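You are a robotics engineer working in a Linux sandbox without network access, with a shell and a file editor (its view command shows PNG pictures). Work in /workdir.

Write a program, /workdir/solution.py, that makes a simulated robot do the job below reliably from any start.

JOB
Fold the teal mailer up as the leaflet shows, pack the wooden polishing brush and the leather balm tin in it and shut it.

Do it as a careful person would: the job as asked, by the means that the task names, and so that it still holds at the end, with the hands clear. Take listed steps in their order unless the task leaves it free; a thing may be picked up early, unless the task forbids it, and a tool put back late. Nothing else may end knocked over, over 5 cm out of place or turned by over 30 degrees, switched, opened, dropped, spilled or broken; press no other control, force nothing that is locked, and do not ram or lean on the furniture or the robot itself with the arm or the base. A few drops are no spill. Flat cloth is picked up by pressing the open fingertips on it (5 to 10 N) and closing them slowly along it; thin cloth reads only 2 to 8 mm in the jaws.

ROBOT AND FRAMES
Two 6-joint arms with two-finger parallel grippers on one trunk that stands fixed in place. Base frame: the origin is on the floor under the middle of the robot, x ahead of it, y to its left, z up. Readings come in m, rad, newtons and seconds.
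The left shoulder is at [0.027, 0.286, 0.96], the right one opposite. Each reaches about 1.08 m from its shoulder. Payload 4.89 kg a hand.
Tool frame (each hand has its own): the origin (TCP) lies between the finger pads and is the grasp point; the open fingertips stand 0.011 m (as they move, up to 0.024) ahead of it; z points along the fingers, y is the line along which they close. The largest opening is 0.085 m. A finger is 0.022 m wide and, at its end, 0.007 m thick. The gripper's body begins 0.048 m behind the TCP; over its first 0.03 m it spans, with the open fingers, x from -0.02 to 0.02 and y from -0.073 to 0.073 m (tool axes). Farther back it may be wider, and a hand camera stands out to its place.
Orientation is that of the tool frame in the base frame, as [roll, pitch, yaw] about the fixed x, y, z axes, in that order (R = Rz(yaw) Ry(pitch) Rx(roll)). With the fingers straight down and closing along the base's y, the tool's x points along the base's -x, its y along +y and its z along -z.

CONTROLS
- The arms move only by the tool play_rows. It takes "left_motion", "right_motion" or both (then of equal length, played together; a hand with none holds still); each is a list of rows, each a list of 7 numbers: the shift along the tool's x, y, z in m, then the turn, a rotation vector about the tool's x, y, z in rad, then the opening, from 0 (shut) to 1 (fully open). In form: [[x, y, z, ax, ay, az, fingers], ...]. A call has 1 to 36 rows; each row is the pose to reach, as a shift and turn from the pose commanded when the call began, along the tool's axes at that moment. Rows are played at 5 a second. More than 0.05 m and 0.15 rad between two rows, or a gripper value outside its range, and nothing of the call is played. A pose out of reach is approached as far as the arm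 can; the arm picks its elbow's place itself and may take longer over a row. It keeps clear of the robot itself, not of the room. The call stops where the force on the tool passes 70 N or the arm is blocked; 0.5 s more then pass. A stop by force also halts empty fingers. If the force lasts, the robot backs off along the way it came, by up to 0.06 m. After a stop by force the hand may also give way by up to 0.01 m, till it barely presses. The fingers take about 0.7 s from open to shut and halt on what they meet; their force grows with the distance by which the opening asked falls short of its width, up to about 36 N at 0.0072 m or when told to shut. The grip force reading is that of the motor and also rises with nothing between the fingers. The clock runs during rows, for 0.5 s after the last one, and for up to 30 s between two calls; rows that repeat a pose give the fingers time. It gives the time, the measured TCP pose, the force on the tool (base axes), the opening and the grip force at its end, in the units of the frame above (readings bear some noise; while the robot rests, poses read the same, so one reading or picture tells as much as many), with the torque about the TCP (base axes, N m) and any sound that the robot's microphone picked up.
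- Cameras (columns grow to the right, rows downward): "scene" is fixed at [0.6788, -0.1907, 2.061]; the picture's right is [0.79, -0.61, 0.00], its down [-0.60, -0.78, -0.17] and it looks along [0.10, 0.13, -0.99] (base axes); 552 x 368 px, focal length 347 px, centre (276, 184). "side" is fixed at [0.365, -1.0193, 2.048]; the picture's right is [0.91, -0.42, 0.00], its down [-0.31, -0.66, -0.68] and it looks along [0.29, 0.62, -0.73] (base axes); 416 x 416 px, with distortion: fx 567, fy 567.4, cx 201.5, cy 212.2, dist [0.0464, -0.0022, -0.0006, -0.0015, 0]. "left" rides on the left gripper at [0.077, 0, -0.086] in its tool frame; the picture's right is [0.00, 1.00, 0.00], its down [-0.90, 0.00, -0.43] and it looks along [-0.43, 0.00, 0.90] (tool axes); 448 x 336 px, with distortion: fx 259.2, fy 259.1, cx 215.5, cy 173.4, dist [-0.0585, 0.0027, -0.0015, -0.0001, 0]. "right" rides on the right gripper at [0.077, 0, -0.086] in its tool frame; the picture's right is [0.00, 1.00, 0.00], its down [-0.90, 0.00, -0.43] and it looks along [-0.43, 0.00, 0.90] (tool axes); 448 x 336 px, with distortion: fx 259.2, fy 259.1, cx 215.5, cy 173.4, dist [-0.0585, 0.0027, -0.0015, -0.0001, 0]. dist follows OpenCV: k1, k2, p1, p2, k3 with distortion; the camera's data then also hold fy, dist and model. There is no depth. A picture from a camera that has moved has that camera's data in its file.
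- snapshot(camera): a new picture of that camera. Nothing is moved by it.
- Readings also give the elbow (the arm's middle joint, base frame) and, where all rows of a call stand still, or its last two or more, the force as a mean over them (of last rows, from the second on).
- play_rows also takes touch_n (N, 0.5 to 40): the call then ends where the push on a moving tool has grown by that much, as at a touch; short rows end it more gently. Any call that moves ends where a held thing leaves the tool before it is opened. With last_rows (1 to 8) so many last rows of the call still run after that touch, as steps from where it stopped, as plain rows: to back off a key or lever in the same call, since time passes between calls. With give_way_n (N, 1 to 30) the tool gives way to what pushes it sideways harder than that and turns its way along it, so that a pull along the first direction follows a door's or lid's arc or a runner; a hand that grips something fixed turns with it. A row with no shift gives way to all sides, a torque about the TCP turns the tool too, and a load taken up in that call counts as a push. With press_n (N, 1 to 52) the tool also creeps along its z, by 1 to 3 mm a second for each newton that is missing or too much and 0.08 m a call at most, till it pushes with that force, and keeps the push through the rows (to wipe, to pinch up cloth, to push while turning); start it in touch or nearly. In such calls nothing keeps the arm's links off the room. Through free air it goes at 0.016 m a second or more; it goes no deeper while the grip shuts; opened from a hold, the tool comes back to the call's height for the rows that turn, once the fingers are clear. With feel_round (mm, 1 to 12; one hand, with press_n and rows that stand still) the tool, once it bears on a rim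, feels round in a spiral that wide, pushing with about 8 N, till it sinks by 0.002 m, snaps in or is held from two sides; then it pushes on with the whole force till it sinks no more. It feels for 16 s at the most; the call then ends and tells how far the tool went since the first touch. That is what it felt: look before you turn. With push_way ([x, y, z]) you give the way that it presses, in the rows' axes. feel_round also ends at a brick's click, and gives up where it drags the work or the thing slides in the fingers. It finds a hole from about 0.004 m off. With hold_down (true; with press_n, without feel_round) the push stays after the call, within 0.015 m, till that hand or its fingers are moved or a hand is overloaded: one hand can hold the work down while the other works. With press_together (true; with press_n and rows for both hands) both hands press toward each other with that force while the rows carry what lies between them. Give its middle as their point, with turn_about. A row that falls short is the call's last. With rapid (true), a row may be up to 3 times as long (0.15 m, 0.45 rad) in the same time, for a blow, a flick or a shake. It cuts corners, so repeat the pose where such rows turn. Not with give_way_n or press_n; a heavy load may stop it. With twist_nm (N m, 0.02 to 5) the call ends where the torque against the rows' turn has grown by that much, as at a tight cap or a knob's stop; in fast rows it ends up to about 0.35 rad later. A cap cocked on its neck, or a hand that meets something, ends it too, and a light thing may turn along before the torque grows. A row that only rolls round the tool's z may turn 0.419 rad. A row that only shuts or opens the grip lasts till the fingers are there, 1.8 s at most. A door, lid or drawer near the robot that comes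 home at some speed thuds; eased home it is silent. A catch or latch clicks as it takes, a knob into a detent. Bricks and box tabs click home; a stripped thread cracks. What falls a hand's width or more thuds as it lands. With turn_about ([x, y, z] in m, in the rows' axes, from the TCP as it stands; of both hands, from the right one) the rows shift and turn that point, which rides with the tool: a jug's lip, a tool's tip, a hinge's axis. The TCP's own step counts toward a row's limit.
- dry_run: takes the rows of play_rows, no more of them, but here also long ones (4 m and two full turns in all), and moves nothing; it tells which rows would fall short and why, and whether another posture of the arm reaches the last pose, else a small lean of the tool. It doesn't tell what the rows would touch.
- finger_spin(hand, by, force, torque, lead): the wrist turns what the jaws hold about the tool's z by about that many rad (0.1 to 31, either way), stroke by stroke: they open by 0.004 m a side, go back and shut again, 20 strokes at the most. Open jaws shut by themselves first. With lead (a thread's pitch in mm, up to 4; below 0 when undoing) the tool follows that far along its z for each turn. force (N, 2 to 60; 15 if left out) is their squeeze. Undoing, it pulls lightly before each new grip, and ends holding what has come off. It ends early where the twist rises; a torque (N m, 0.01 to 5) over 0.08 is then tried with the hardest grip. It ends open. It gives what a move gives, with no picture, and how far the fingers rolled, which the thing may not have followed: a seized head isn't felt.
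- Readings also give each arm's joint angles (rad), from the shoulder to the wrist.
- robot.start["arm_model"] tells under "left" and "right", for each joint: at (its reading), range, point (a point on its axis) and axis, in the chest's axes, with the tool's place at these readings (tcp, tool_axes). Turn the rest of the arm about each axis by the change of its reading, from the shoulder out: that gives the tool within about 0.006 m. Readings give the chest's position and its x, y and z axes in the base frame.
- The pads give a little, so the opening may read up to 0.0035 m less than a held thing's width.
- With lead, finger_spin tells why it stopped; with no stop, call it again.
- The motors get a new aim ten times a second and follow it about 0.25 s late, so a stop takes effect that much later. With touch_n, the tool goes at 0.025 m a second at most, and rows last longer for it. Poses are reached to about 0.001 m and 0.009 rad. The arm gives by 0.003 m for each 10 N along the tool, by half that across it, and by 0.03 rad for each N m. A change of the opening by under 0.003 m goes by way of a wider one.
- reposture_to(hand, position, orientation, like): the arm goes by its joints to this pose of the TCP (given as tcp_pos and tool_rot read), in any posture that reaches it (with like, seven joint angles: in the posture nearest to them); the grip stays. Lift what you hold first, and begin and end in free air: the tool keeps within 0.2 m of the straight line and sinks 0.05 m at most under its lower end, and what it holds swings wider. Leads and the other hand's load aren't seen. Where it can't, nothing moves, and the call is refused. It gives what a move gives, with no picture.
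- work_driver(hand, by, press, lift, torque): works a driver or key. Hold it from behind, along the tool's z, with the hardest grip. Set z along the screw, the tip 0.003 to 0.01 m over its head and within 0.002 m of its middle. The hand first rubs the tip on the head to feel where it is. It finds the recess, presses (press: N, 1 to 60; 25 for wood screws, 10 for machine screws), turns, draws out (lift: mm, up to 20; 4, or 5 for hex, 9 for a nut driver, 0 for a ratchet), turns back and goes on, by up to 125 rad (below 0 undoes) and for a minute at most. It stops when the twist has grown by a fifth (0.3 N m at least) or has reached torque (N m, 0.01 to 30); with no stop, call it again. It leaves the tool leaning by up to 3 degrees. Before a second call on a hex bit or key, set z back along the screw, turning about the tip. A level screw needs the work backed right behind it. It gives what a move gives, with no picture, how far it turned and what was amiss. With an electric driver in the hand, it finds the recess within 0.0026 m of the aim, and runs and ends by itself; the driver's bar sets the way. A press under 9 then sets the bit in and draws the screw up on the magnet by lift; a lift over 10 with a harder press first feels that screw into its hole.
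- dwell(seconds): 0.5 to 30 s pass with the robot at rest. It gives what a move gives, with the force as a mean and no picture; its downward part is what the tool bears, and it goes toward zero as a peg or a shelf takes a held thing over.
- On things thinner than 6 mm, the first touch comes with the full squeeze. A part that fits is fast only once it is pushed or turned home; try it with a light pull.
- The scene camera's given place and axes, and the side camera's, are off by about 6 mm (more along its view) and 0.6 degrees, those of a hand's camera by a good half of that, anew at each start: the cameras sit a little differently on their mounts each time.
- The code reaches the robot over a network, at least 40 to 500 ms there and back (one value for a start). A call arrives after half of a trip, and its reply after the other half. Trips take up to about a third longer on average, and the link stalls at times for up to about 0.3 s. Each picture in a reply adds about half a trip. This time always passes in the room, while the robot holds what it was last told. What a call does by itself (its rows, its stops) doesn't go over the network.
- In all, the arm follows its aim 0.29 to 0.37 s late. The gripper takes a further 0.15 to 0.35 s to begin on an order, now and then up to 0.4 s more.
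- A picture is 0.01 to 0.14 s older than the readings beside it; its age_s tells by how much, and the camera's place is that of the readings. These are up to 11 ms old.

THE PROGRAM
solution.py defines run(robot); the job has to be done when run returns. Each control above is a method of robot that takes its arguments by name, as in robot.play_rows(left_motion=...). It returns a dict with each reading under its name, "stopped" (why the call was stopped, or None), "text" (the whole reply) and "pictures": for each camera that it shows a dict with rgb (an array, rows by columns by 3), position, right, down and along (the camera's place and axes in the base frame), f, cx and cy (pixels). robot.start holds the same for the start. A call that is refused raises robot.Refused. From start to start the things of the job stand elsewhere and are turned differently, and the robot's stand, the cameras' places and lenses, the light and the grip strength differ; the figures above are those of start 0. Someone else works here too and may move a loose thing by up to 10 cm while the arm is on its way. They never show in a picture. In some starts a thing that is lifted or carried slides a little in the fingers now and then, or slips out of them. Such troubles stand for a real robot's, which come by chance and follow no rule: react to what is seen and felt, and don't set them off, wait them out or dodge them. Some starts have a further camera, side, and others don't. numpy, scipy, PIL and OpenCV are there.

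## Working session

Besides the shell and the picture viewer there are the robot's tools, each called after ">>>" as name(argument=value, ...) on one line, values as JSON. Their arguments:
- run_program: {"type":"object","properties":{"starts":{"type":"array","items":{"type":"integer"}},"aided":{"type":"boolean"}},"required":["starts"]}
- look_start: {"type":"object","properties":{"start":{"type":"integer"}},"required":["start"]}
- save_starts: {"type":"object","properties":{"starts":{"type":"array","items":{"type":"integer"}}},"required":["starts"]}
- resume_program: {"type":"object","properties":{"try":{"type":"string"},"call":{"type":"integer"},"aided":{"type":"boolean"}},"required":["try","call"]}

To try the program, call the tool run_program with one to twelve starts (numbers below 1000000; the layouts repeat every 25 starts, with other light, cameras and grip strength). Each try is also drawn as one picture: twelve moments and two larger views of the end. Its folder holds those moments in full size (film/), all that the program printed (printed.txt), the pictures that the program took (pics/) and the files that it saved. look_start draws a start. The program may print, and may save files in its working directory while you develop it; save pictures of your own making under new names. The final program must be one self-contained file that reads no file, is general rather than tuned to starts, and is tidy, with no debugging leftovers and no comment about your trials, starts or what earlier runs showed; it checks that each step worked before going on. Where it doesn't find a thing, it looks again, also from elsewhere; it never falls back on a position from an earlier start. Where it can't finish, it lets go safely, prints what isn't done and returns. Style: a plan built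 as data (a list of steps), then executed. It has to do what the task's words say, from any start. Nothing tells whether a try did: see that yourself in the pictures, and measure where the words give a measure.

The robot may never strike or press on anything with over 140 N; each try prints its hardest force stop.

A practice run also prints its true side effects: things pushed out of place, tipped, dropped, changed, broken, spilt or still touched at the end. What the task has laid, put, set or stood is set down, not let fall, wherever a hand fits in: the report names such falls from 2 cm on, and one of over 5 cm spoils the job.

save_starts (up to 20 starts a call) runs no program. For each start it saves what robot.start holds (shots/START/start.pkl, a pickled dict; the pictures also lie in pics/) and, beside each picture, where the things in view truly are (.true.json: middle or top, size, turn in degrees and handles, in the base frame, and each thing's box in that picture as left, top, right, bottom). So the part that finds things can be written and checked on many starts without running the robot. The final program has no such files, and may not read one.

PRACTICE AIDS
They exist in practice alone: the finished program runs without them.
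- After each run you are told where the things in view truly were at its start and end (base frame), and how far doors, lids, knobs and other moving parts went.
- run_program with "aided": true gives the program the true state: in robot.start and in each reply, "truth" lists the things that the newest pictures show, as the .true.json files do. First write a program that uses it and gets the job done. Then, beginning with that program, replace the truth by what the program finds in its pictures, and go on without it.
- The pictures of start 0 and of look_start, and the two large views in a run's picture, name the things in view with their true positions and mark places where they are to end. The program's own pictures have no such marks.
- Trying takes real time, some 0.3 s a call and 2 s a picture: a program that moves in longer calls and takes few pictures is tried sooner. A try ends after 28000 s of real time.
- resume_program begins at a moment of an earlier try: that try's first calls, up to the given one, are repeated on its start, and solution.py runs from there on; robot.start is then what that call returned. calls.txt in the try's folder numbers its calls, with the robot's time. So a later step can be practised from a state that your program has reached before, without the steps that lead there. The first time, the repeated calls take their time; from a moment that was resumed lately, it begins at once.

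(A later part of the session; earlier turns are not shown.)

>>> resume_program(try="018_start0", call=36, aided=true)

```text
start 0: the program ran to its end; ended at 226 s after 31 calls; force stops 0; side effects: care box right inner is still touched; picture: runs/019_start0/film.png
truly, at the start (base frame, m): teal mailer middle [0.723, -0.018, 0.821], turned -75.0 degrees; wooden polishing brush middle [0.771, -0.364, 0.834], turned -119.0 degrees; teal mailer inside top [0.726, -0.017, 0.823], turned -75.0 degrees; leather balm tin middle [0.752, 0.274, 0.832], turned -93.0 degrees; teal mailer left front ear middle [0.599, 0.083, 0.821], turned to -0.0 degrees (shut 90.0, open 0.0); teal mailer left inner wall middle [0.671, 0.179, 0.821], turned to 0.0 degrees (shut 90.0, open 0.0); teal mailer left wall top middle [0.68, 0.146, 0.821], turned to 0.0 degrees (shut 90.0, open 0.0); teal mailer left outer wall middle [0.688, 0.113, 0.821], turned to 0.0 degrees (shut 90.0, open 0.0); teal mailer front wall middle [0.63, -0.042, 0.821], turned to 0.0 degrees (shut 90.0, open 0.0); teal mailer left back ear middle [0.781, 0.13, 0.821], turned to 0.0 degrees (shut 90.0, open 0.0); teal mailer back wall middle [0.815, 0.006, 0.821], turned to -0.0 degrees (shut 90.0, open 0.0); yellow polishing cloth middle [0.741, -0.625, 0.842]; teal mailer left lid wing middle [0.878, 0.142, 0.821], turned to 0.0 degrees (shut 90.0, open 0.0)
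truly, at the end (base frame, m): teal mailer middle [0.635, -0.046, 0.821], turned -92.0 degrees; wooden polishing brush middle [0.771, -0.364, 0.834], turned -119.0 degrees; teal mailer inside top [0.639, -0.047, 0.823], turned -92.0 degrees; leather balm tin middle [0.752, 0.274, 0.832], turned -93.0 degrees; teal mailer right inner wall middle [0.631, -0.156, 0.902], turned to 59.9 degrees (shut 90.0, open 0.0); teal mailer right wall top middle [0.63, -0.181, 0.88], turned to 22.7 degrees (shut 90.0, open 0.0); teal mailer right front ear middle [0.585, -0.149, 0.859], turned to 80.9 degrees (shut 90.0, open 0.0); teal mailer right outer wall middle [0.631, -0.165, 0.849], turned to 60.8 degrees (shut 90.0, open 0.0); teal mailer right back ear middle [0.678, -0.154, 0.859], turned to 77.9 degrees (shut 90.0, open 0.0); teal mailer left inner wall middle [0.64, 0.066, 0.894], turned to 43.4 degrees (shut 90.0, open 0.0); teal mailer lid middle [0.74, -0.051, 0.94], turned to -0.6 degrees (shut 90.0, open 0.0); teal mailer right lid wing middle [0.736, -0.166, 0.941], turned to -0.2 degrees (shut 90.0, open 0.0); teal mailer left lid wing middle [0.742, 0.065, 0.942], turned to 6.4 degrees (shut 90.0, open 0.0); teal mailer left back ear middle [0.686, 0.057, 0.859], turned to 79.3 degrees (shut 90.0, open 0.0); teal mailer left wall top middle [0.641, 0.094, 0.875], turned to 54.1 degrees (shut 90.0, open 0.0); teal mailer left front ear middle [0.593, 0.06, 0.859], turned to 79.3 degrees (shut 90.0, open 0.0)
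truly, parts that move: teal mailer left front ear turns from 90 (shut) to 0 (open) degrees: -0 at the start, -0 to 152.1 on the way, 79.3 at the end; teal mailer left inner wall turns from 90 (shut) to 0 (open) degrees: 0 at the start, 0 to 73.5 on the way, 43.4 at the end; teal mailer left wall top turns from 90 (shut) to 0 (open) degrees: 0 at the start, -0.1 to 99.2 on the way, 54.1 at the end; teal mailer left outer wall turns from 90 (shut) to 0 (open) degrees: 0 at the start, 0 to 95.9 on the way, 52.5 at the end; teal mailer front wall turns from 90 (shut) to 0 (open) degrees: 0 at the start, -4.6 to 133.3 on the way, 72.1 at the end; teal mailer left back ear turns from 90 (shut) to 0 (open) degrees: 0 at the start, -9.2 to 150.7 on the way, 79.3 at the end; teal mailer back wall turns from 90 (shut) to 0 (open) degrees: -0 at the start, -1 to 139.3 on the way, 71.4 at the end; teal mailer left lid wing turns from 90 (shut) to 0 (open) degrees: 0 at the start, 0 to 17.5 on the way, 6.4 at the end
 l[-2, -1, 2] r[4, -2, 16] w 0 0 
flat t=132 ([3, 0, 1], -2, 0) F=72 B=71 lfe=110 rfe=81 lbe=110 rbe=77 lo=96 lt=44 li=24 lw=7 L [-1, -1, 5] R [1, 0, 31] l[-3, -2, 4] r[5, -1, 16] w 54 0 
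creased t=140 ([3, 0, 1], -2, 0) F=72 B=71 lfe=80 rfe=81 lbe=79 rbe=77 lo=53 lt=24 li=11 lw=7 L [-1, 1, 0] R [0, 0, 0] r[2, 0, -1] w 52 0 
on ears t=166 ([0, 0, 2], 0, 0) lfe=86 rfe=81 lbe=87 rbe=77 lo=52 lt=24 li=11 lw=7 L [0, 1, 0] R [0, 0, 5] r[0, -1, 2] w 52 40 
held t=169 ([0, 0, 2], 0, 0) lfe=87 rfe=81 lbe=87 rbe=77 lo=51 lt=24 li=11 lw=7 L [0, 0, 0] R [0, 1, 8] r[0, -1, 5] w 52 39 
flat t=172 ([0, 0, 1], 0, 0) F=90 lfe=90 rfe=81 lbe=90 rbe=77 lo=90 lt=67 li=22 lw=6 L [-1, 0, 2] R [-1, -2, 9] r[0, -1, 4] w 52 39 
down t=174 ([0, 0, 1], 0, 0) F=90 lfe=90 rfe=81 lbe=90 rbe=77 lo=90 lt=99 li=29 lw=6 L [0, 0, 3] R [-1, -1, 8] r[0, -1, 4] w 52 39 
pinch t=177 ([0, 3, 1], 0, 0) F=91 lfe=90 rfe=77 lbe=90 rbe=74 lo=89 lt=91 li=72 lw=6 L [1, -5, 11] R [0, 0, 6] l[-1, -2, 6] r[-1, -1, 4] w 20 39 
shut t=179 ([0, 3, 1], 0, 0) F=91 lfe=90 rfe=77 lbe=90 rbe=74 lo=89 lt=90 li=74 lw=6 L [-1, -5, 13] R [0, 0, 6] l[-1, -2, 6] r[-1, -1, 4] w 20 39 
rel t=183 ([1, 20, 24], -1, 13) lfe=89 rfe=69 lbe=89 rbe=64 lo=83 ro=13 lt=64 li=55 lw=6 L [0, 0, 0] R [1, 0, 3] l[0, 3, 0] w 24 40 
first! t=186 ([1, -2, 1], -2, 0) F=79 lfe=80 rfe=71 lbe=80 rbe=64 lo=53 lt=54 li=44 lw=6 L [1, 0, 0] R [0, 0, 0] l[0, 2, 0] w 24 84 
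held t=196 ([0, 0, 1], 0, 0) F=79 B=79 lfe=80 rfe=71 lbe=79 lo=53 lt=54 li=44 L [-3, 3, 31] R [0, 0, 0] l[1, -1, 15] w 0 0 
flat t=200 ([5, -1, 1], 2, 0) F=73 B=71 lfe=79 rfe=109 lbe=79 rbe=109 lo=53 ro=96 lt=54 rt=43 li=43 ri=25 L [2, 0, 30] R [-2, 0, 4] l[3, -1, 15] r[-1, 1, 5] w 0 54 
down t=204 ([5, -1, 1], 2, 0) F=72 B=70 lfe=79 rfe=89 lbe=79 rbe=89 lo=53 ro=89 lt=54 rt=18 li=43 ri=91 L [2, 0, 30] R [3, -2, 10] l[3, -1, 15] r[-1, 1, 8] w 0 58 
pinch t=207 ([5, -1, 1], 2, 0) F=72 B=71 lfe=79 rfe=89 lbe=79 rbe=89 lo=53 ro=89 lt=54 rt=18 li=43 ri=93 L [2, 1, 29] R [-2, 2, 17] l[2, -1, 15] r[-1, 3, 9] w 0 37 
shut t=213 ([5, -1, 1], 2, 0) F=72 B=72 lfe=79 rfe=89 lbe=79 rbe=89 lo=53 ro=89 lt=54 rt=21 li=43 ri=91 L [2, 0, 30] R [-1, 1, 16] l[2, -1, 15] r[-1, 2, 9] w 0 37 
rel t=222 ([5, 0, 1], 2, 0) F=72 B=71 lfe=79 rfe=81 lbe=79 rbe=78 lo=52 ro=62 lt=54 rt=23 li=43 ri=60 L [-2, 0, 4] R [1, -1, 0] l[2, -1, 15] r[0, 0, -8] w 0 36 
second! t=224 ([5, 0, 1], 2, 0) lfe=79 rfe=81 lbe=79 rbe=78 ro=61 lt=54 rt=23 li=43 ri=60 lw=6 L [0, 0, -1] R [0, 0, 0] l[-1, 0, 8] r[0, 0, -8] w 0 36
```

```bash
cd /workdir; ls; ls runs | tail -20; cat mk.sh; cat e1.py; cat e2.py; cat dev.py
```

```text
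__pycache__
dev.py
e1.py
e2.py
e_drag.py
exp1.py
kin.py
lib0.py
mk.sh
pics
rep.py
rr.py
runs
shots
solution.py
src
start0
t0.py
t1.py
t2.py
t2b.py
t3.py
t4.py
t5.py
t6.py
tools.py
tr.py
v
008_start23
009_start23
010_start0
010_start3
010_start9
011_start0
011_start3
011_start9
012_start0
013_start0
013_start9
014_start0
015_start0
016_start0
017_start0
017_start20
017_start9
018_start0
018_start9
019_start0
#!/bin/bash
# usage: mk.sh exp.py  -> solution.py for an aided experiment
cat src/[a-y]_*.py dev.py "$1" > solution.py; python3 -m py_compile solution.py
def run(robot):
    j=DevJob(robot); H=j.hands
    square_up(j,[Frame(0.658,-0.035,.82,0)]); j.log('sq'); j.true_box()
    H.move(right=[j.box.pose((-140,-120,110),180,(-45,0),60)])
    raise_back_wall(j); j.log('back'); j.true_box()
    H.move(right=[j.box.pose((-140,0,110),180,(-45,0))], left=[j.box.pose((0,220,130),180,(0,15))])
    leave=raise_front_wall(j)
    fold_ear(j,'right',-1); fold_ear(j,'right',1); j.log('rears')
    H.move(left=leave+[j.box.pose((-40,220,120),180,(0,30))]); j.true_box()
    H.move(right=[j.box.pose((-20,140,130),90,(0,15),side=-1)])
    leave=hold(j,'right',None,(0,36,3),90,(0,15)); j.log('held')
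    fold_ear(j,'left',-1); fold_ear(j,'left',1); j.log('lears')
    H.move(right=leave,left=[j.box.pose((-110,220,120),180,(-30,0))]); j.true_box()
    draw_forward(j,'right',Frame(0.592+.032,j.box.origin[1],.82,0)); j.log('drawn!'); j.true_box()
    first_side(j,'left'); j.true_box()
    H.move(left=[lifted(H.aim['left'],30),j.box.pose((-20,140,130),90,(0,15))],right=[j.box.pose((-110,220,120),180,(-30,0),side=-1)])
    second_side(j,'right')
def run(robot):
    j=DevJob(robot); H=j.hands
    first_side(j,'left'); j.true_box()
    H.move(left=[lifted(H.aim['left'],30),j.box.pose((-20,140,130),90,(0,15))],right=[j.box.pose((-110,220,120),180,(-30,0),side=-1)])
    second_side(j,'right')
SH={'front wall':'F','back wall':'B','lid':'Lid','tuck flap':'T','left front ear':'lfe','right front ear':'rfe','left back ear':'lbe','right back ear':'rbe','left outer wall':'lo','right outer wall':'ro','left wall top':'lt','right wall top':'rt','left inner wall':'li','right inner wall':'ri','left lid wing':'lw','right lid wing':'rw'}
def truth(r): return {t['name']:t for t in r.get('truth',[])}
class DevJob:
    def __init__(s,robot):
        s.robot=robot; s.hands=Hands(robot); s.T={}; s.rep=type(robot).__name__=='Rep'; s.pic=False
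        if 'left_tcp_pos' in robot.start: s.true_box()
    def true_box(s):
        m=truth(s.hands.reply).get('teal mailer') or truth(s.robot.snapshot(camera='scene'))['teal mailer']; s.box=Frame(*m['centre'][:2],0.82,m['yaw']+90)
    def log(s,tag):
        r=s.hands.reply; T=truth(r)
        if not s.rep and tag.endswith('!'):
            for c in ('scene','side'):
                try: T.update(truth(s.robot.snapshot(camera=c)))
                except s.robot.Refused: pass
        m=T.get('teal mailer'); s.T=T
        b=(s.box.local(m['centre']).round().astype(int).tolist(),round(m['yaw']+90-s.box.yaw),m['tilt']) if m else None
        print(f"{tag} t={r.get('t',0):.0f}",b,' '.join(f"{k}={T['teal mailer '+n]['now']:.0f}" for n,k in SH.items() if 'teal mailer '+n in T and abs(T['teal mailer '+n]['now'])>1.5),'L',s.hands.force('left').round().astype(int).tolist(),'R',s.hands.force('right').round().astype(int).tolist(),*[h[0]+str(d.round().astype(int).tolist()) for h in HANDS for d in [(s.hands.measured(h)[0]-s.hands.aim[h][0])*1000] if abs(d).max()>1.5],f"w {s.hands.width('left'):.0f} {s.hands.width('right'):.0f}",(r['stopped'] or '')[:60],*[l[:110] for l in r['text'].split('\n') if l and not l.startswith(('stops so far','t:','left_','right_','chest','left joints','right joints','stopped'))])
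        if s.rep:
            print(s.robot.report())
            if s.pic: s.robot.keep(tag)
```

```bash
cd /workdir; cat src/a_motion.py; ls src
```

```text
import re

import cv2
import numpy as np
from scipy.spatial.transform import Rotation

HANDS = ("left", "right")
SIDE = {"left": 1, "right": -1}
OTHER = {"left": "right", "right": "left"}
JAWS = 85.0          # widest opening, mm
PAD = 11.0           # half a finger's width, mm
FINGER = 6.5         # a finger's thickness at its end, mm
STIFFNESS = 2.2      # how hard a fingertip pushes for each mm that it is held back, N


class Failed(Exception):
    """A step could not be done."""


def cos(deg):
    return np.cos(np.radians(deg))


def sin(deg):
    return np.sin(np.radians(deg))


def ramp(x, x0, x1):
    """0 before x0, 1 after x1, linear in between."""
    return float(np.clip((x - x0) / (x1 - x0), 0, 1))


def tip_reach(gap):
    """How far the fingertips stand ahead of the TCP at this opening (mm)."""
    return np.sqrt(57.5 ** 2 - (gap / 2 - 5.7) ** 2) - 33.1


def attitude(camera, lean=(0, 0)):
    """Fingers down, the hand camera toward the bearing `camera`, the wrist then leant by `lean` (degrees along u, v)."""
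    down = np.array([[cos(camera), sin(camera), 0], [sin(camera), -cos(camera), 0], [0, 0, -1]])
    return Rotation.from_rotvec(np.radians([-lean[1], lean[0], 0])).as_matrix() @ down


class Frame:
    """A frame on the counter top, in mm: u ahead, v to the left, w up."""

    def __init__(self, x, y, z, yaw):
        self.origin = np.array([x, y, z], float)
        self.yaw = float(yaw)
        self.R = Rotation.from_euler("z", yaw, degrees=True).as_matrix()

    def world(self, points):
        return self.origin + np.asarray(points, float) @ self.R.T / 1000

    def local(self, points):
        return (np.asarray(points, float) - self.origin) @ self.R * 1000

    def toward(self, other, share):
        return Frame(*(self.origin + (other.origin - self.origin) * share), self.yaw + (other.yaw - self.yaw) * share)

    def steps(self, other):
        return int(np.linalg.norm(other.origin - self.origin) / 0.012 + abs(other.yaw - self.yaw) / 4) + 1

    def pose(self, place, camera, lean=(0, 0), gap=0.0, point=(0, 0), side=1):
        """Hand pose that puts `point` of the fingertips' plane (tool x, y) at `place`; side -1 mirrors it in v."""
        R = self.R @ attitude(side * camera, (lean[0], side * lean[1]))
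        offset = np.array([point[0], side * point[1], tip_reach(gap)]) / 1000
        return self.world([place[0], side * place[1], place[2]]) - R @ offset, R, gap


def blend(a, b, share):
    """The pose that lies this share of the way from a to b, with b's opening."""
    turn = Rotation.from_matrix(a[1].T @ b[1]).as_rotvec()
    return a[0] + (b[0] - a[0]) * share, a[1] @ Rotation.from_rotvec(turn * share).as_matrix(), b[2]


def between(a, b, step=45.0):
    """Poses from a (left out) to b, at most `step` mm and one row's turn apart."""
    turn = Rotation.from_matrix(a[1].T @ b[1]).as_rotvec()
    most = 0.41 if np.hypot(turn[0], turn[1]) + np.linalg.norm(b[0] - a[0]) < 1e-6 else 0.145
    n = int(np.ceil(max(np.linalg.norm(b[0] - a[0]) * 1000 / step, np.linalg.norm(turn) / most, 1)))
    return [blend(a, b, k / n) for k in range(1, n + 1)]


def lifted(pose, mm):
    return pose[0] + [0, 0, mm / 1000], pose[1], pose[2]


class Hands:
    """Keeps the commanded poses and turns lists of poses into rows."""

    def __init__(self, robot):
        self.robot = robot
        self.reply = robot.start
        self.carrying = False
        self.aim = {h: (*self.measured(h), min(JAWS, self.width(h))) for h in HANDS}

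    def measured(self, hand):
        return (np.array(self.reply[hand + "_tcp_pos"]),
                Rotation.from_euler("xyz", self.reply[hand + "_tool_rot"]).as_matrix())

    def width(self, hand):
        return self.reply[hand + "_width"] * 1000

    def force(self, hand):
        return np.array(self.reply.get(hand + "_mean force", self.reply[hand + "_contact_force"]))

    def move(self, left=None, right=None, step=45.0, **options):
        """Takes each hand through its list of poses, both at once. Returns why it stopped, or None."""
        paths = {}
        for hand, poses in zip(HANDS, (left, right)):
            if poses:
                stations = [self.aim[hand]] + list(poses)
                paths[hand] = [p for a, b in zip(stations, stations[1:]) for p in between(a, b, step)]
        count = max(len(p) for p in paths.values())
        paths = {hand: (path + path[-1:] * count)[:count] for hand, path in paths.items()}
        for first in range(0, count, 36):
            stopped = self.play({hand: path[first:first + 36] for hand, path in paths.items()}, options)
            if stopped and "left the tool" in stopped and not self.carrying:
                row = first + int(re.search(r"row (\d+)", stopped).group(1))
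                return self.move(**{hand: path[row - 1:] for hand, path in paths.items()}, step=step, **options)
            if stopped:
                return stopped
        return None

    def play(self, paths, options):
        rows = {}
        for hand, path in paths.items():
            p0, R0, _ = self.aim[hand]
            rows[hand + "_motion"] = [
                [*map(float, R0.T @ (p - p0)), *map(float, Rotation.from_matrix(R0.T @ R).as_rotvec()), gap / JAWS]
                for p, R, gap in path]
        self.reply = self.robot.play_rows(**rows, **options)
        for hand, path in paths.items():
            trust = 1.0 if self.reply["stopped"] else 0.4 * (np.linalg.norm(self.force(hand)) < 2.5)
            self.aim[hand] = blend(path[-1], (*self.measured(hand), path[-1][2]), trust)
        return self.reply["stopped"]

    def wait(self, seconds):
        self.reply = self.robot.dwell(seconds=seconds)

    def one(self, hand, poses, **options):
        return self.move(**{hand: poses}, **options)

    def bear(self, hand, newtons):
        """Shifts the aim of a hand that rests on something till it presses straight down with this force."""
        for _ in range(3):
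            excess = self.force(hand) - [0, 0, newtons]
            if np.linalg.norm(excess) < 0.15 * newtons + 1:
                return
            p, R, gap = self.aim[hand]
            shift = np.clip(excess / STIFFNESS * [0.7, 0.7, 1], -8, 8) / 1000
            self.one(hand, [(p + shift, R, gap)] * 3)

    def feel(self, hand, goal, step=0.8, newtons=2.5):
        """Creeps toward goal. True if the hand met something on the way."""
        return self.one(hand, [goal], step=step, touch_n=newtons) is not None
a_motion.py
c_fold.py
```

```bash
cd /workdir; cat src/c_fold.py
```

```text
# The mailer's dimensions in its own frame (mm): creases and free edges.
HALF_DEPTH, HALF_WIDTH, HEIGHT, CARD = 63.5, 103.3, 63.0, 3.0
EAR_CREASE, WING_CREASE, SIDE_LENGTH, WALL_TOP = 100.0, 91.5, 130.0, 6.7
LID, FLAP = 123.8, 57.2
WALL_REST = 75.0     # where an overfolded wall springs back to, degrees
SETTING = 7.0        # how long a crease is held overfolded so that it takes its set, s


def swing(angle, radius, behind=0.0):
    """A point `radius` from a crease and `behind` a panel that is folded by `angle`: (outward, up)."""
    return radius * cos(angle) + behind * sin(angle), radius * sin(angle) - behind * cos(angle)


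def hold(job, hand, approach, place, camera, lean, gap=0.0, high=110):
    """Presses the mailer down with the shut fingers, while the other hand goes through `approach`.

    Returns the way out."""
    def at(above):
        pose = job.box.pose((place[0], place[1], place[2] + above), camera, lean, gap, side=SIDE[hand])
        return lifted(pose, PAD * abs(pose[1][2, 0]) + FINGER * abs(pose[1][2, 1]))
    job.hands.move(**{hand: [at(high), at(10), at(3), at(-3), at(-9)], OTHER[hand]: approach})
    job.hands.bear(hand, 32)
    return [at(0), at(high)]


def square_up(job, route):
    """Cages the sheet between two fingertips in opposite inner corners and slides it along the route."""
    box, hands = job.box, job.hands
    rear = "left" if route[-1].yaw > box.yaw else "right"

    def at(frame, hand, du, dv, w):
        way = 1 if hand == rear else -1
        return frame.pose((way * (66 + du), 161 + dv, w), 180, (-10 * (way > 0), 0), 0, (way * PAD, -FINGER), SIDE[hand])

    def both(stations, **options):
        hands.move(**{h: [at(f, h, *place) for f, *place in stations] for h in HANDS}, **options)
    both([(box, 9, 9, 70), (box, 9, 9, 8)])
    both([(box, 9, 9, -2), (box, 9, 0, -2), (box, 0, 0, -2)], step=5)
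    job.log('caged')
    frames = [box] + route
    steps = [a.toward(b, k / n) for a, b in zip(frames, frames[1:]) for n in [a.steps(b)] for k in range(1, n + 1)]
    both([(f, 0, 0, -2) for f in steps + steps[-1:]])
    job.box = route[-1]
    job.log('slid')
    both([(job.box, 4, 4, 0), (job.box, 5, 5, 15), (job.box, 5, 5, 80)])


def raise_back_wall(job):
    """Tips the sheet over the counter's edge to get a finger under the lid, then swings lid and wall over."""
    box, hands = job.box, job.hands
    grip = dict(camera=180, lean=(-60, 0))

    def tipper(w):
        return box.pose((-108, 0, w), gap=60, point=(PAD, 0), **grip)

    def peg(angle, radius, v, lean=60, turn=0, behind=12):
        out, up = swing(angle, radius, behind)
        return box.pose((HALF_DEPTH + out, v, up), -90 - turn, (lean * sin(turn), lean * cos(turn)))
    hands.move(left=[peg(0, 135, 175, behind=-70), peg(0, 135, 175, behind=-12)], right=[tipper(60), tipper(12)])
    hands.move(right=[tipper(-8)], step=7)
    job.log('tipped')
    hands.move(left=[peg(0, 135, 130, behind=-12)], step=20)
    job.log('in')
    hands.move(right=[tipper(15)], step=7)
    leave = hold(job, "right", None, (-31, 0, CARD), gap=60, high=15, **grip)
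    job.log('held')
    stroke = [peg(*p) for p in ((18, 125, 122, 64, 3), (32, 118, 113, 68, 8), (45, 115, 103, 68, 13), (58, 115, 93, 64, 18),
                                (72, 115, 84, 57, 23), (90, 118, 78, 48, 30), (108, 118, 74, 40, 38), (124, 112, 72, 33, 45))]
    hands.one("left", stroke[:4])
    job.log('58')
    hands.one("left", stroke[4:] + [peg(a, 105, 72, 25, 45, 9) for a in (135, 143)])
    job.log('138')
    hands.wait(SETTING)
    job.log('set')
    hands.one("left", stroke[:3:-1] + [peg(66, 115, 130, 55, 15), peg(66, 115, 210, 50, 5)])
    job.log('rel')
    hands.move(right=leave)


def raise_front_wall(job):
    """Hooks a finger under the overhanging front wall and swings it over."""
    box, hands = job.box, job.hands

    def at(out, up):
        return box.pose((-HALF_DEPTH - out, 28, up), 180, (-45, 0), 0, (-PAD, 0), side=-1)
    leave = hold(job, "left", [at(100, 60), at(90, -25)], (12, 45, CARD), 180, (0, 20))
    job.log('held')
    hands.one("right", [at(45, -25)] + [at(*swing(a, 46, b)) for a, b in
                                       ((0, 18), (20, 10), (40, 3), (60, 1.5), (80, 1.5), (100, 1.5), (115, 1.5), (128, 1.5), (136, 1.5), (140, 1.5))])
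    job.log('136')
    hands.wait(SETTING)
    job.log('set')
    hands.one("right", [at(*swing(a, 46, 1.5)) for a in (120, 95, 70)] + [at(50, 50), at(50, 110)])
    job.log('rel')
    return leave


def draw_forward(job, hand, goal):
    """Pulls the mailer by the foot of its front wall with two fingertips, which also sets it square."""
    def at(frame, u, w):
        return frame.pose((u, 0, w), 180, (0, 0), 70, (PAD, 0))
    foot = CARD / 2 - HALF_DEPTH - 1
    job.hands.one(hand, [at(job.box, foot + 16, 110), at(job.box, foot + 16, 20)])
    job.hands.one(hand, [at(job.box, foot + 16, 7), at(job.box, foot, 7), at(goal, foot, 7)], step=8)
    job.box = goal
    job.hands.one(hand, [at(goal, foot + 16, 9), at(goal, foot + 16, 110)])


def flap_path(job, side, crease, root, way, tilt, height, reach, last, lean):
    """Fingertip poses that swing a side flap of an upright panel round to `last` degrees and back.

    The panel rises from `root` (u, w) at `tilt` degrees; `way` is 1 at the back of the box, -1 at its front."""
    def at(angle, radius, rise=0.0):
        early = ramp(angle, 110, 15)
        out, inward = swing(angle, radius, 1.5 + 11 * abs(cos(angle)) + 6.5 * sin(angle))
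        u, w = swing(tilt, height, -inward)
        return job.box.pose((way * (root[0] + u), crease + out, root[1] + w + rise), 180,
                            (way * 12 * early - 20 * (1 - early) * (way > 0), lean + 14 * early), side=side)
    stroke = [at(a, reach) for a in (-18, 15, 45, 75, 100, 125, last - 10, last, last)]
    back = [at(a, reach) for a in (last - 30, last - 60)] + [at(70, reach + 6), at(60, reach + 30, 20)]
    return [at(-12, reach + 45, 70), at(-12, reach + 45)], stroke + back


def fold_ear(job, hand, way):
    entry, stroke = flap_path(job, SIDE[hand], EAR_CREASE, (HALF_DEPTH, CARD / 2), way, WALL_REST, 18, 47, 158, 31)
    job.hands.one(hand, entry + stroke[:9])
    job.log('ear')
    job.hands.one(hand, stroke[9:] + [lifted(stroke[-1], 60)])
    job.log('rel')


def hold_by_ears(job, hand, approach):
    """Presses two ears down and toward each other, which stands the front and back walls upright."""
    def at(tilt, depth=0.0):
        out, up = swing(tilt, 57, -39)
        return job.box.pose((0, EAR_CREASE + 6, CARD / 2 + up - depth), 90, (0, 0),
                            min(JAWS, 2 * (HALF_DEPTH + out) - FINGER), side=SIDE[hand])
    job.hands.move(**{hand: [at(71, -50), at(71, -8)], OTHER[hand]: approach})
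    job.hands.one(hand, [at(71, -2), at(71, 2)] + [at(t, 3) for t in (73, 76, 79, 82, 85, 88, 91, 91, 91)])
    job.log('on ears')
    job.hands.bear(hand, 10)
    return [at(91), at(80, -4), at(71, -8), at(71, -60)]


class SideWall:
    """Finger paths for one side wall."""

    def __init__(self, job, hand):
        self.job, self.hand, self.side = job, hand, SIDE[hand]

    def hook(self, angle, u=-47, gap=0):
        out, up = swing(angle, 100, 1.5)
        return self.job.box.pose((u, HALF_WIDTH + out, up - 12), 180, (-45, 0), gap, (-PAD, -gap / 2 - FINGER), self.side)

    def over(self, u, out, up, lean=-5, gap=52):
        return self.job.box.pose((u, HALF_WIDTH + out, up), 180, (lean, 0), gap, (0, -gap / 2 - FINGER), self.side)

    def astride(self, gap, out, w):
        return self.job.box.pose((-8, HALF_WIDTH + out, w), 180, (-5, 0), gap, (0, gap / 2), self.side)

    def flatten(self):
        return [self.over(-12, -34, 90, -6), self.over(-8, -44, 80), self.over(-8, -49, HEIGHT + 7)]


def raise_side_wall(job, hand):
    """Hooks a finger under the overhanging side wall, swings it up and creases its inner half over."""
    wall = SideWall(job, hand)
    leave = hold(job, OTHER[hand], [lifted(wall.hook(0, -85), 70), wall.hook(-5, -85)], (6, 40, CARD), 90, (0, 15))
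    job.log('held')
    job.hands.one(hand, [wall.hook(a) for a in (-5, 8, 20, 32, 44)] + [wall.hook(56, -45, 20), wall.hook(68, -42, 40), wall.hook(80, -39, 52)]
                  + [wall.over(-35, 3, 94, -36), wall.over(-25, -8, 98, -24), wall.over(-18, -20, 97, -14)] + wall.flatten())
    job.log('flat')
    return leave


def tuck_side_wall(job, hand):
    """Rolls the inner wall down over the ears and pinches its tabs home."""
    wall, hands, top = SideWall(job, hand), job.hands, HEIGHT + CARD
    if hands.one(hand, [wall.astride(52, 9, top - 10), wall.astride(52, 9, top - 22), wall.astride(52, 7, top - 32)], touch_n=15):
        job.log('jam!')
        return
    job.log('down')
    hands.one(hand, [wall.astride(g, 3, w) for g, w in ((46, 31), (40, 28), (34, 26), (28, 24), (22, 23), (16, 22), (12, 22), (12, 21))])
    job.log('pinch')
    p, R, _ = hands.aim[hand]
    hands.one(hand, [(p, R, 0)])
    job.log('shut')
    hands.one(hand, [(p, R, 24), lifted((p, R, 24), 80)])
    job.log('rel')


def first_side(job, hand):
    wall, hands = SideWall(job, hand), job.hands
    leave = raise_side_wall(job, hand)
    hands.wait(3)
    hands.one(hand, [wall.over(-8, -34, 90), wall.over(-8, -8, 98), wall.over(-8, 25, 95), wall.over(-8, 55, 92)])
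    hands.one(OTHER[hand], leave)
    job.log('creased'); job.true_box()
    leave = hold_by_ears(job, OTHER[hand], [wall.over(-8, 55, 92)])
    job.log('held')
    hands.one(hand, [wall.over(-8, 25, 93), wall.over(-8, 0, 95), wall.over(-8, -20, 95)] + wall.flatten())
    job.log('flat')
    tuck_side_wall(job, hand)
    hands.one(OTHER[hand], leave)
    job.log('first!')


def second_side(job, hand):
    leave = raise_side_wall(job, hand)
    tuck_side_wall(job, hand)
    job.hands.one(OTHER[hand], leave)
    job.log('second!')
```

```bash
cd /workdir; cat runs/019_start0/printed.txt; cat runs/019_start0/calls.txt | cut -c1-200 | tail -45; ls runs/019_start0 runs/019_start0/pics runs/019_start0/film
```

```text
held t=127 ([0, 0, 1], 0, 0) F=72 B=72 lfe=79 rfe=81 rbe=77 L [-1, 0, 0] R [-3, -2, 33] l[-2, -1, 2] r[4, -2, 16] w 0 0 
flat t=132 ([3, 0, 1], -2, 0) F=72 B=71 lfe=110 rfe=81 lbe=110 rbe=77 lo=96 lt=44 li=24 lw=7 L [-1, -1, 5] R [1, 0, 31] l[-3, -2, 4] r[5, -1, 16] w 54 0 
creased t=140 ([3, 0, 1], -2, 0) F=72 B=71 lfe=80 rfe=81 lbe=79 rbe=77 lo=53 lt=24 li=11 lw=7 L [-1, 1, 0] R [0, 0, 0] r[2, 0, -1] w 52 0 
on ears t=166 ([0, 0, 2], 0, 0) lfe=86 rfe=81 lbe=87 rbe=77 lo=52 lt=24 li=11 lw=7 L [0, 1, 0] R [0, 0, 5] r[0, -1, 2] w 52 40 
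held t=169 ([0, 0, 2], 0, 0) lfe=87 rfe=81 lbe=87 rbe=77 lo=51 lt=24 li=11 lw=7 L [0, 0, 0] R [0, 1, 8] r[0, -1, 5] w 52 39 
flat t=172 ([0, 0, 1], 0, 0) F=90 lfe=90 rfe=81 lbe=90 rbe=77 lo=90 lt=67 li=22 lw=6 L [-1, 0, 2] R [-1, -2, 9] r[0, -1, 4] w 52 39 
down t=174 ([0, 0, 1], 0, 0) F=90 lfe=90 rfe=81 lbe=90 rbe=77 lo=90 lt=99 li=29 lw=6 L [0, 0, 3] R [-1, -1, 8] r[0, -1, 4] w 52 39 
pinch t=177 ([0, 3, 1], 0, 0) F=91 lfe=90 rfe=77 lbe=90 rbe=74 lo=89 lt=91 li=72 lw=6 L [1, -5, 11] R [0, 0, 6] l[-1, -2, 6] r[-1, -1, 4] w 20 39 
shut t=179 ([0, 3, 1], 0, 0) F=91 lfe=90 rfe=77 lbe=90 rbe=74 lo=89 lt=90 li=74 lw=6 L [-1, -5, 13] R [0, 0, 6] l[-1, -2, 6] r[-1, -1, 4] w 20 39 
rel t=183 ([1, 20, 24], -1, 13) lfe=89 rfe=69 lbe=89 rbe=64 lo=83 ro=13 lt=64 li=55 lw=6 L [0, 0, 0] R [1, 0, 3] l[0, 3, 0] w 24 40 
first! t=186 ([1, -2, 1], -2, 0) F=79 lfe=80 rfe=71 lbe=80 rbe=64 lo=53 lt=54 li=44 lw=6 L [1, 0, 0] R [0, 0, 0] l[0, 2, 0] w 24 84 
held t=196 ([0, 0, 1], 0, 0) F=79 B=79 lfe=80 rfe=71 lbe=79 lo=53 lt=54 li=44 L [-3, 3, 31] R [0, 0, 0] l[1, -1, 15] w 0 0 
flat t=200 ([5, -1, 1], 2, 0) F=73 B=71 lfe=79 rfe=109 lbe=79 rbe=109 lo=53 ro=96 lt=54 rt=43 li=43 ri=25 L [2, 0, 30] R [-2, 0, 4] l[3, -1, 15] r[-1, 1, 5] w 0 54 
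down t=204 ([5, -1, 1], 2, 0) F=72 B=70 lfe=79 rfe=89 lbe=79 rbe=89 lo=53 ro=89 lt=54 rt=18 li=43 ri=91 L [2, 0, 30] R [3, -2, 10] l[3, -1, 15] r[-1, 1, 8] w 0 58 
pinch t=207 ([5, -1, 1], 2, 0) F=72 B=71 lfe=79 rfe=89 lbe=79 rbe=89 lo=53 ro=89 lt=54 rt=18 li=43 ri=93 L [2, 1, 29] R [-2, 2, 17] l[2, -1, 15] r[-1, 3, 9] w 0 37 
shut t=213 ([5, -1, 1], 2, 0) F=72 B=72 lfe=79 rfe=89 lbe=79 rbe=89 lo=53 ro=89 lt=54 rt=21 li=43 ri=91 L [2, 0, 30] R [-1, 1, 16] l[2, -1, 15] r[-1, 2, 9] w 0 37 
rel t=222 ([5, 0, 1], 2, 0) F=72 B=71 lfe=79 rfe=81 lbe=79 rbe=78 lo=52 ro=62 lt=54 rt=23 li=43 ri=60 L [-2, 0, 4] R [1, -1, 0] l[2, -1, 15] r[0, 0, -8] w 0 36 
second! t=224 ([5, 0, 1], 2, 0) lfe=79 rfe=81 lbe=79 rbe=78 ro=61 lt=54 rt=23 li=43 ri=60 lw=6 L [0, 0, -1] R [0, 0, 0] l[-1, 0, 8] r[0, 0, -8] w 0 36 
23 75.5 s play_rows
24 80.4 s play_rows
25 83.7 s play_rows
26 86.7 s play_rows
27 90.0 s play_rows
28 93.0 s play_rows
29 97.0 s play_rows
30 99.3 s play_rows
31 103.9 s play_rows
32 106.6 s play_rows
33 108.7 s play_rows
34 113.6 s play_rows
35 116.7 s play_rows
36 118.7 s play_rows
37 123.5 s play_rows
38 125.4 s play_rows
39 127.1 s play_rows
40 131.8 s play_rows
41 135.9 s dwell
42 137.9 s play_rows
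43 139.9 s play_rows
44 141.7 s play_rows
45 165.7 s play_rows
46 167.5 s play_rows
47 169.3 s play_rows
48 171.8 s play_rows
49 174.5 s play_rows
50 177.3 s play_rows
51 178.9 s play_rows
52 183.4 s play_rows
53 185.6 s play_rows
54 186.1 s snapshot
55 186.9 s snapshot
56 191.0 s play_rows
57 194.0 s play_rows
58 195.9 s play_rows
59 200.5 s play_rows
60 203.8 s play_rows
61 207.2 s play_rows
62 213.4 s play_rows
63 220.8 s play_rows
64 222.2 s play_rows
65 224.3 s play_rows
66 224.9 s snapshot
67 225.7 s snapshot
runs/019_start0:
calls.txt
film
film.png
pics
printed.txt
solution.py

runs/019_start0/film:
00_0s.png
01_19s.png
02_29s.png
03_52s.png
04_66s.png
05_87s.png
06_99s.png
07_124s.png
08_140s.png
09_186s.png
10_207s.png
11_226s.png

runs/019_start0/pics:
077_scene.json
077_scene.png
078_side.json
078_side.png
092_scene.json
092_scene.png
093_side.json
093_side.png
```

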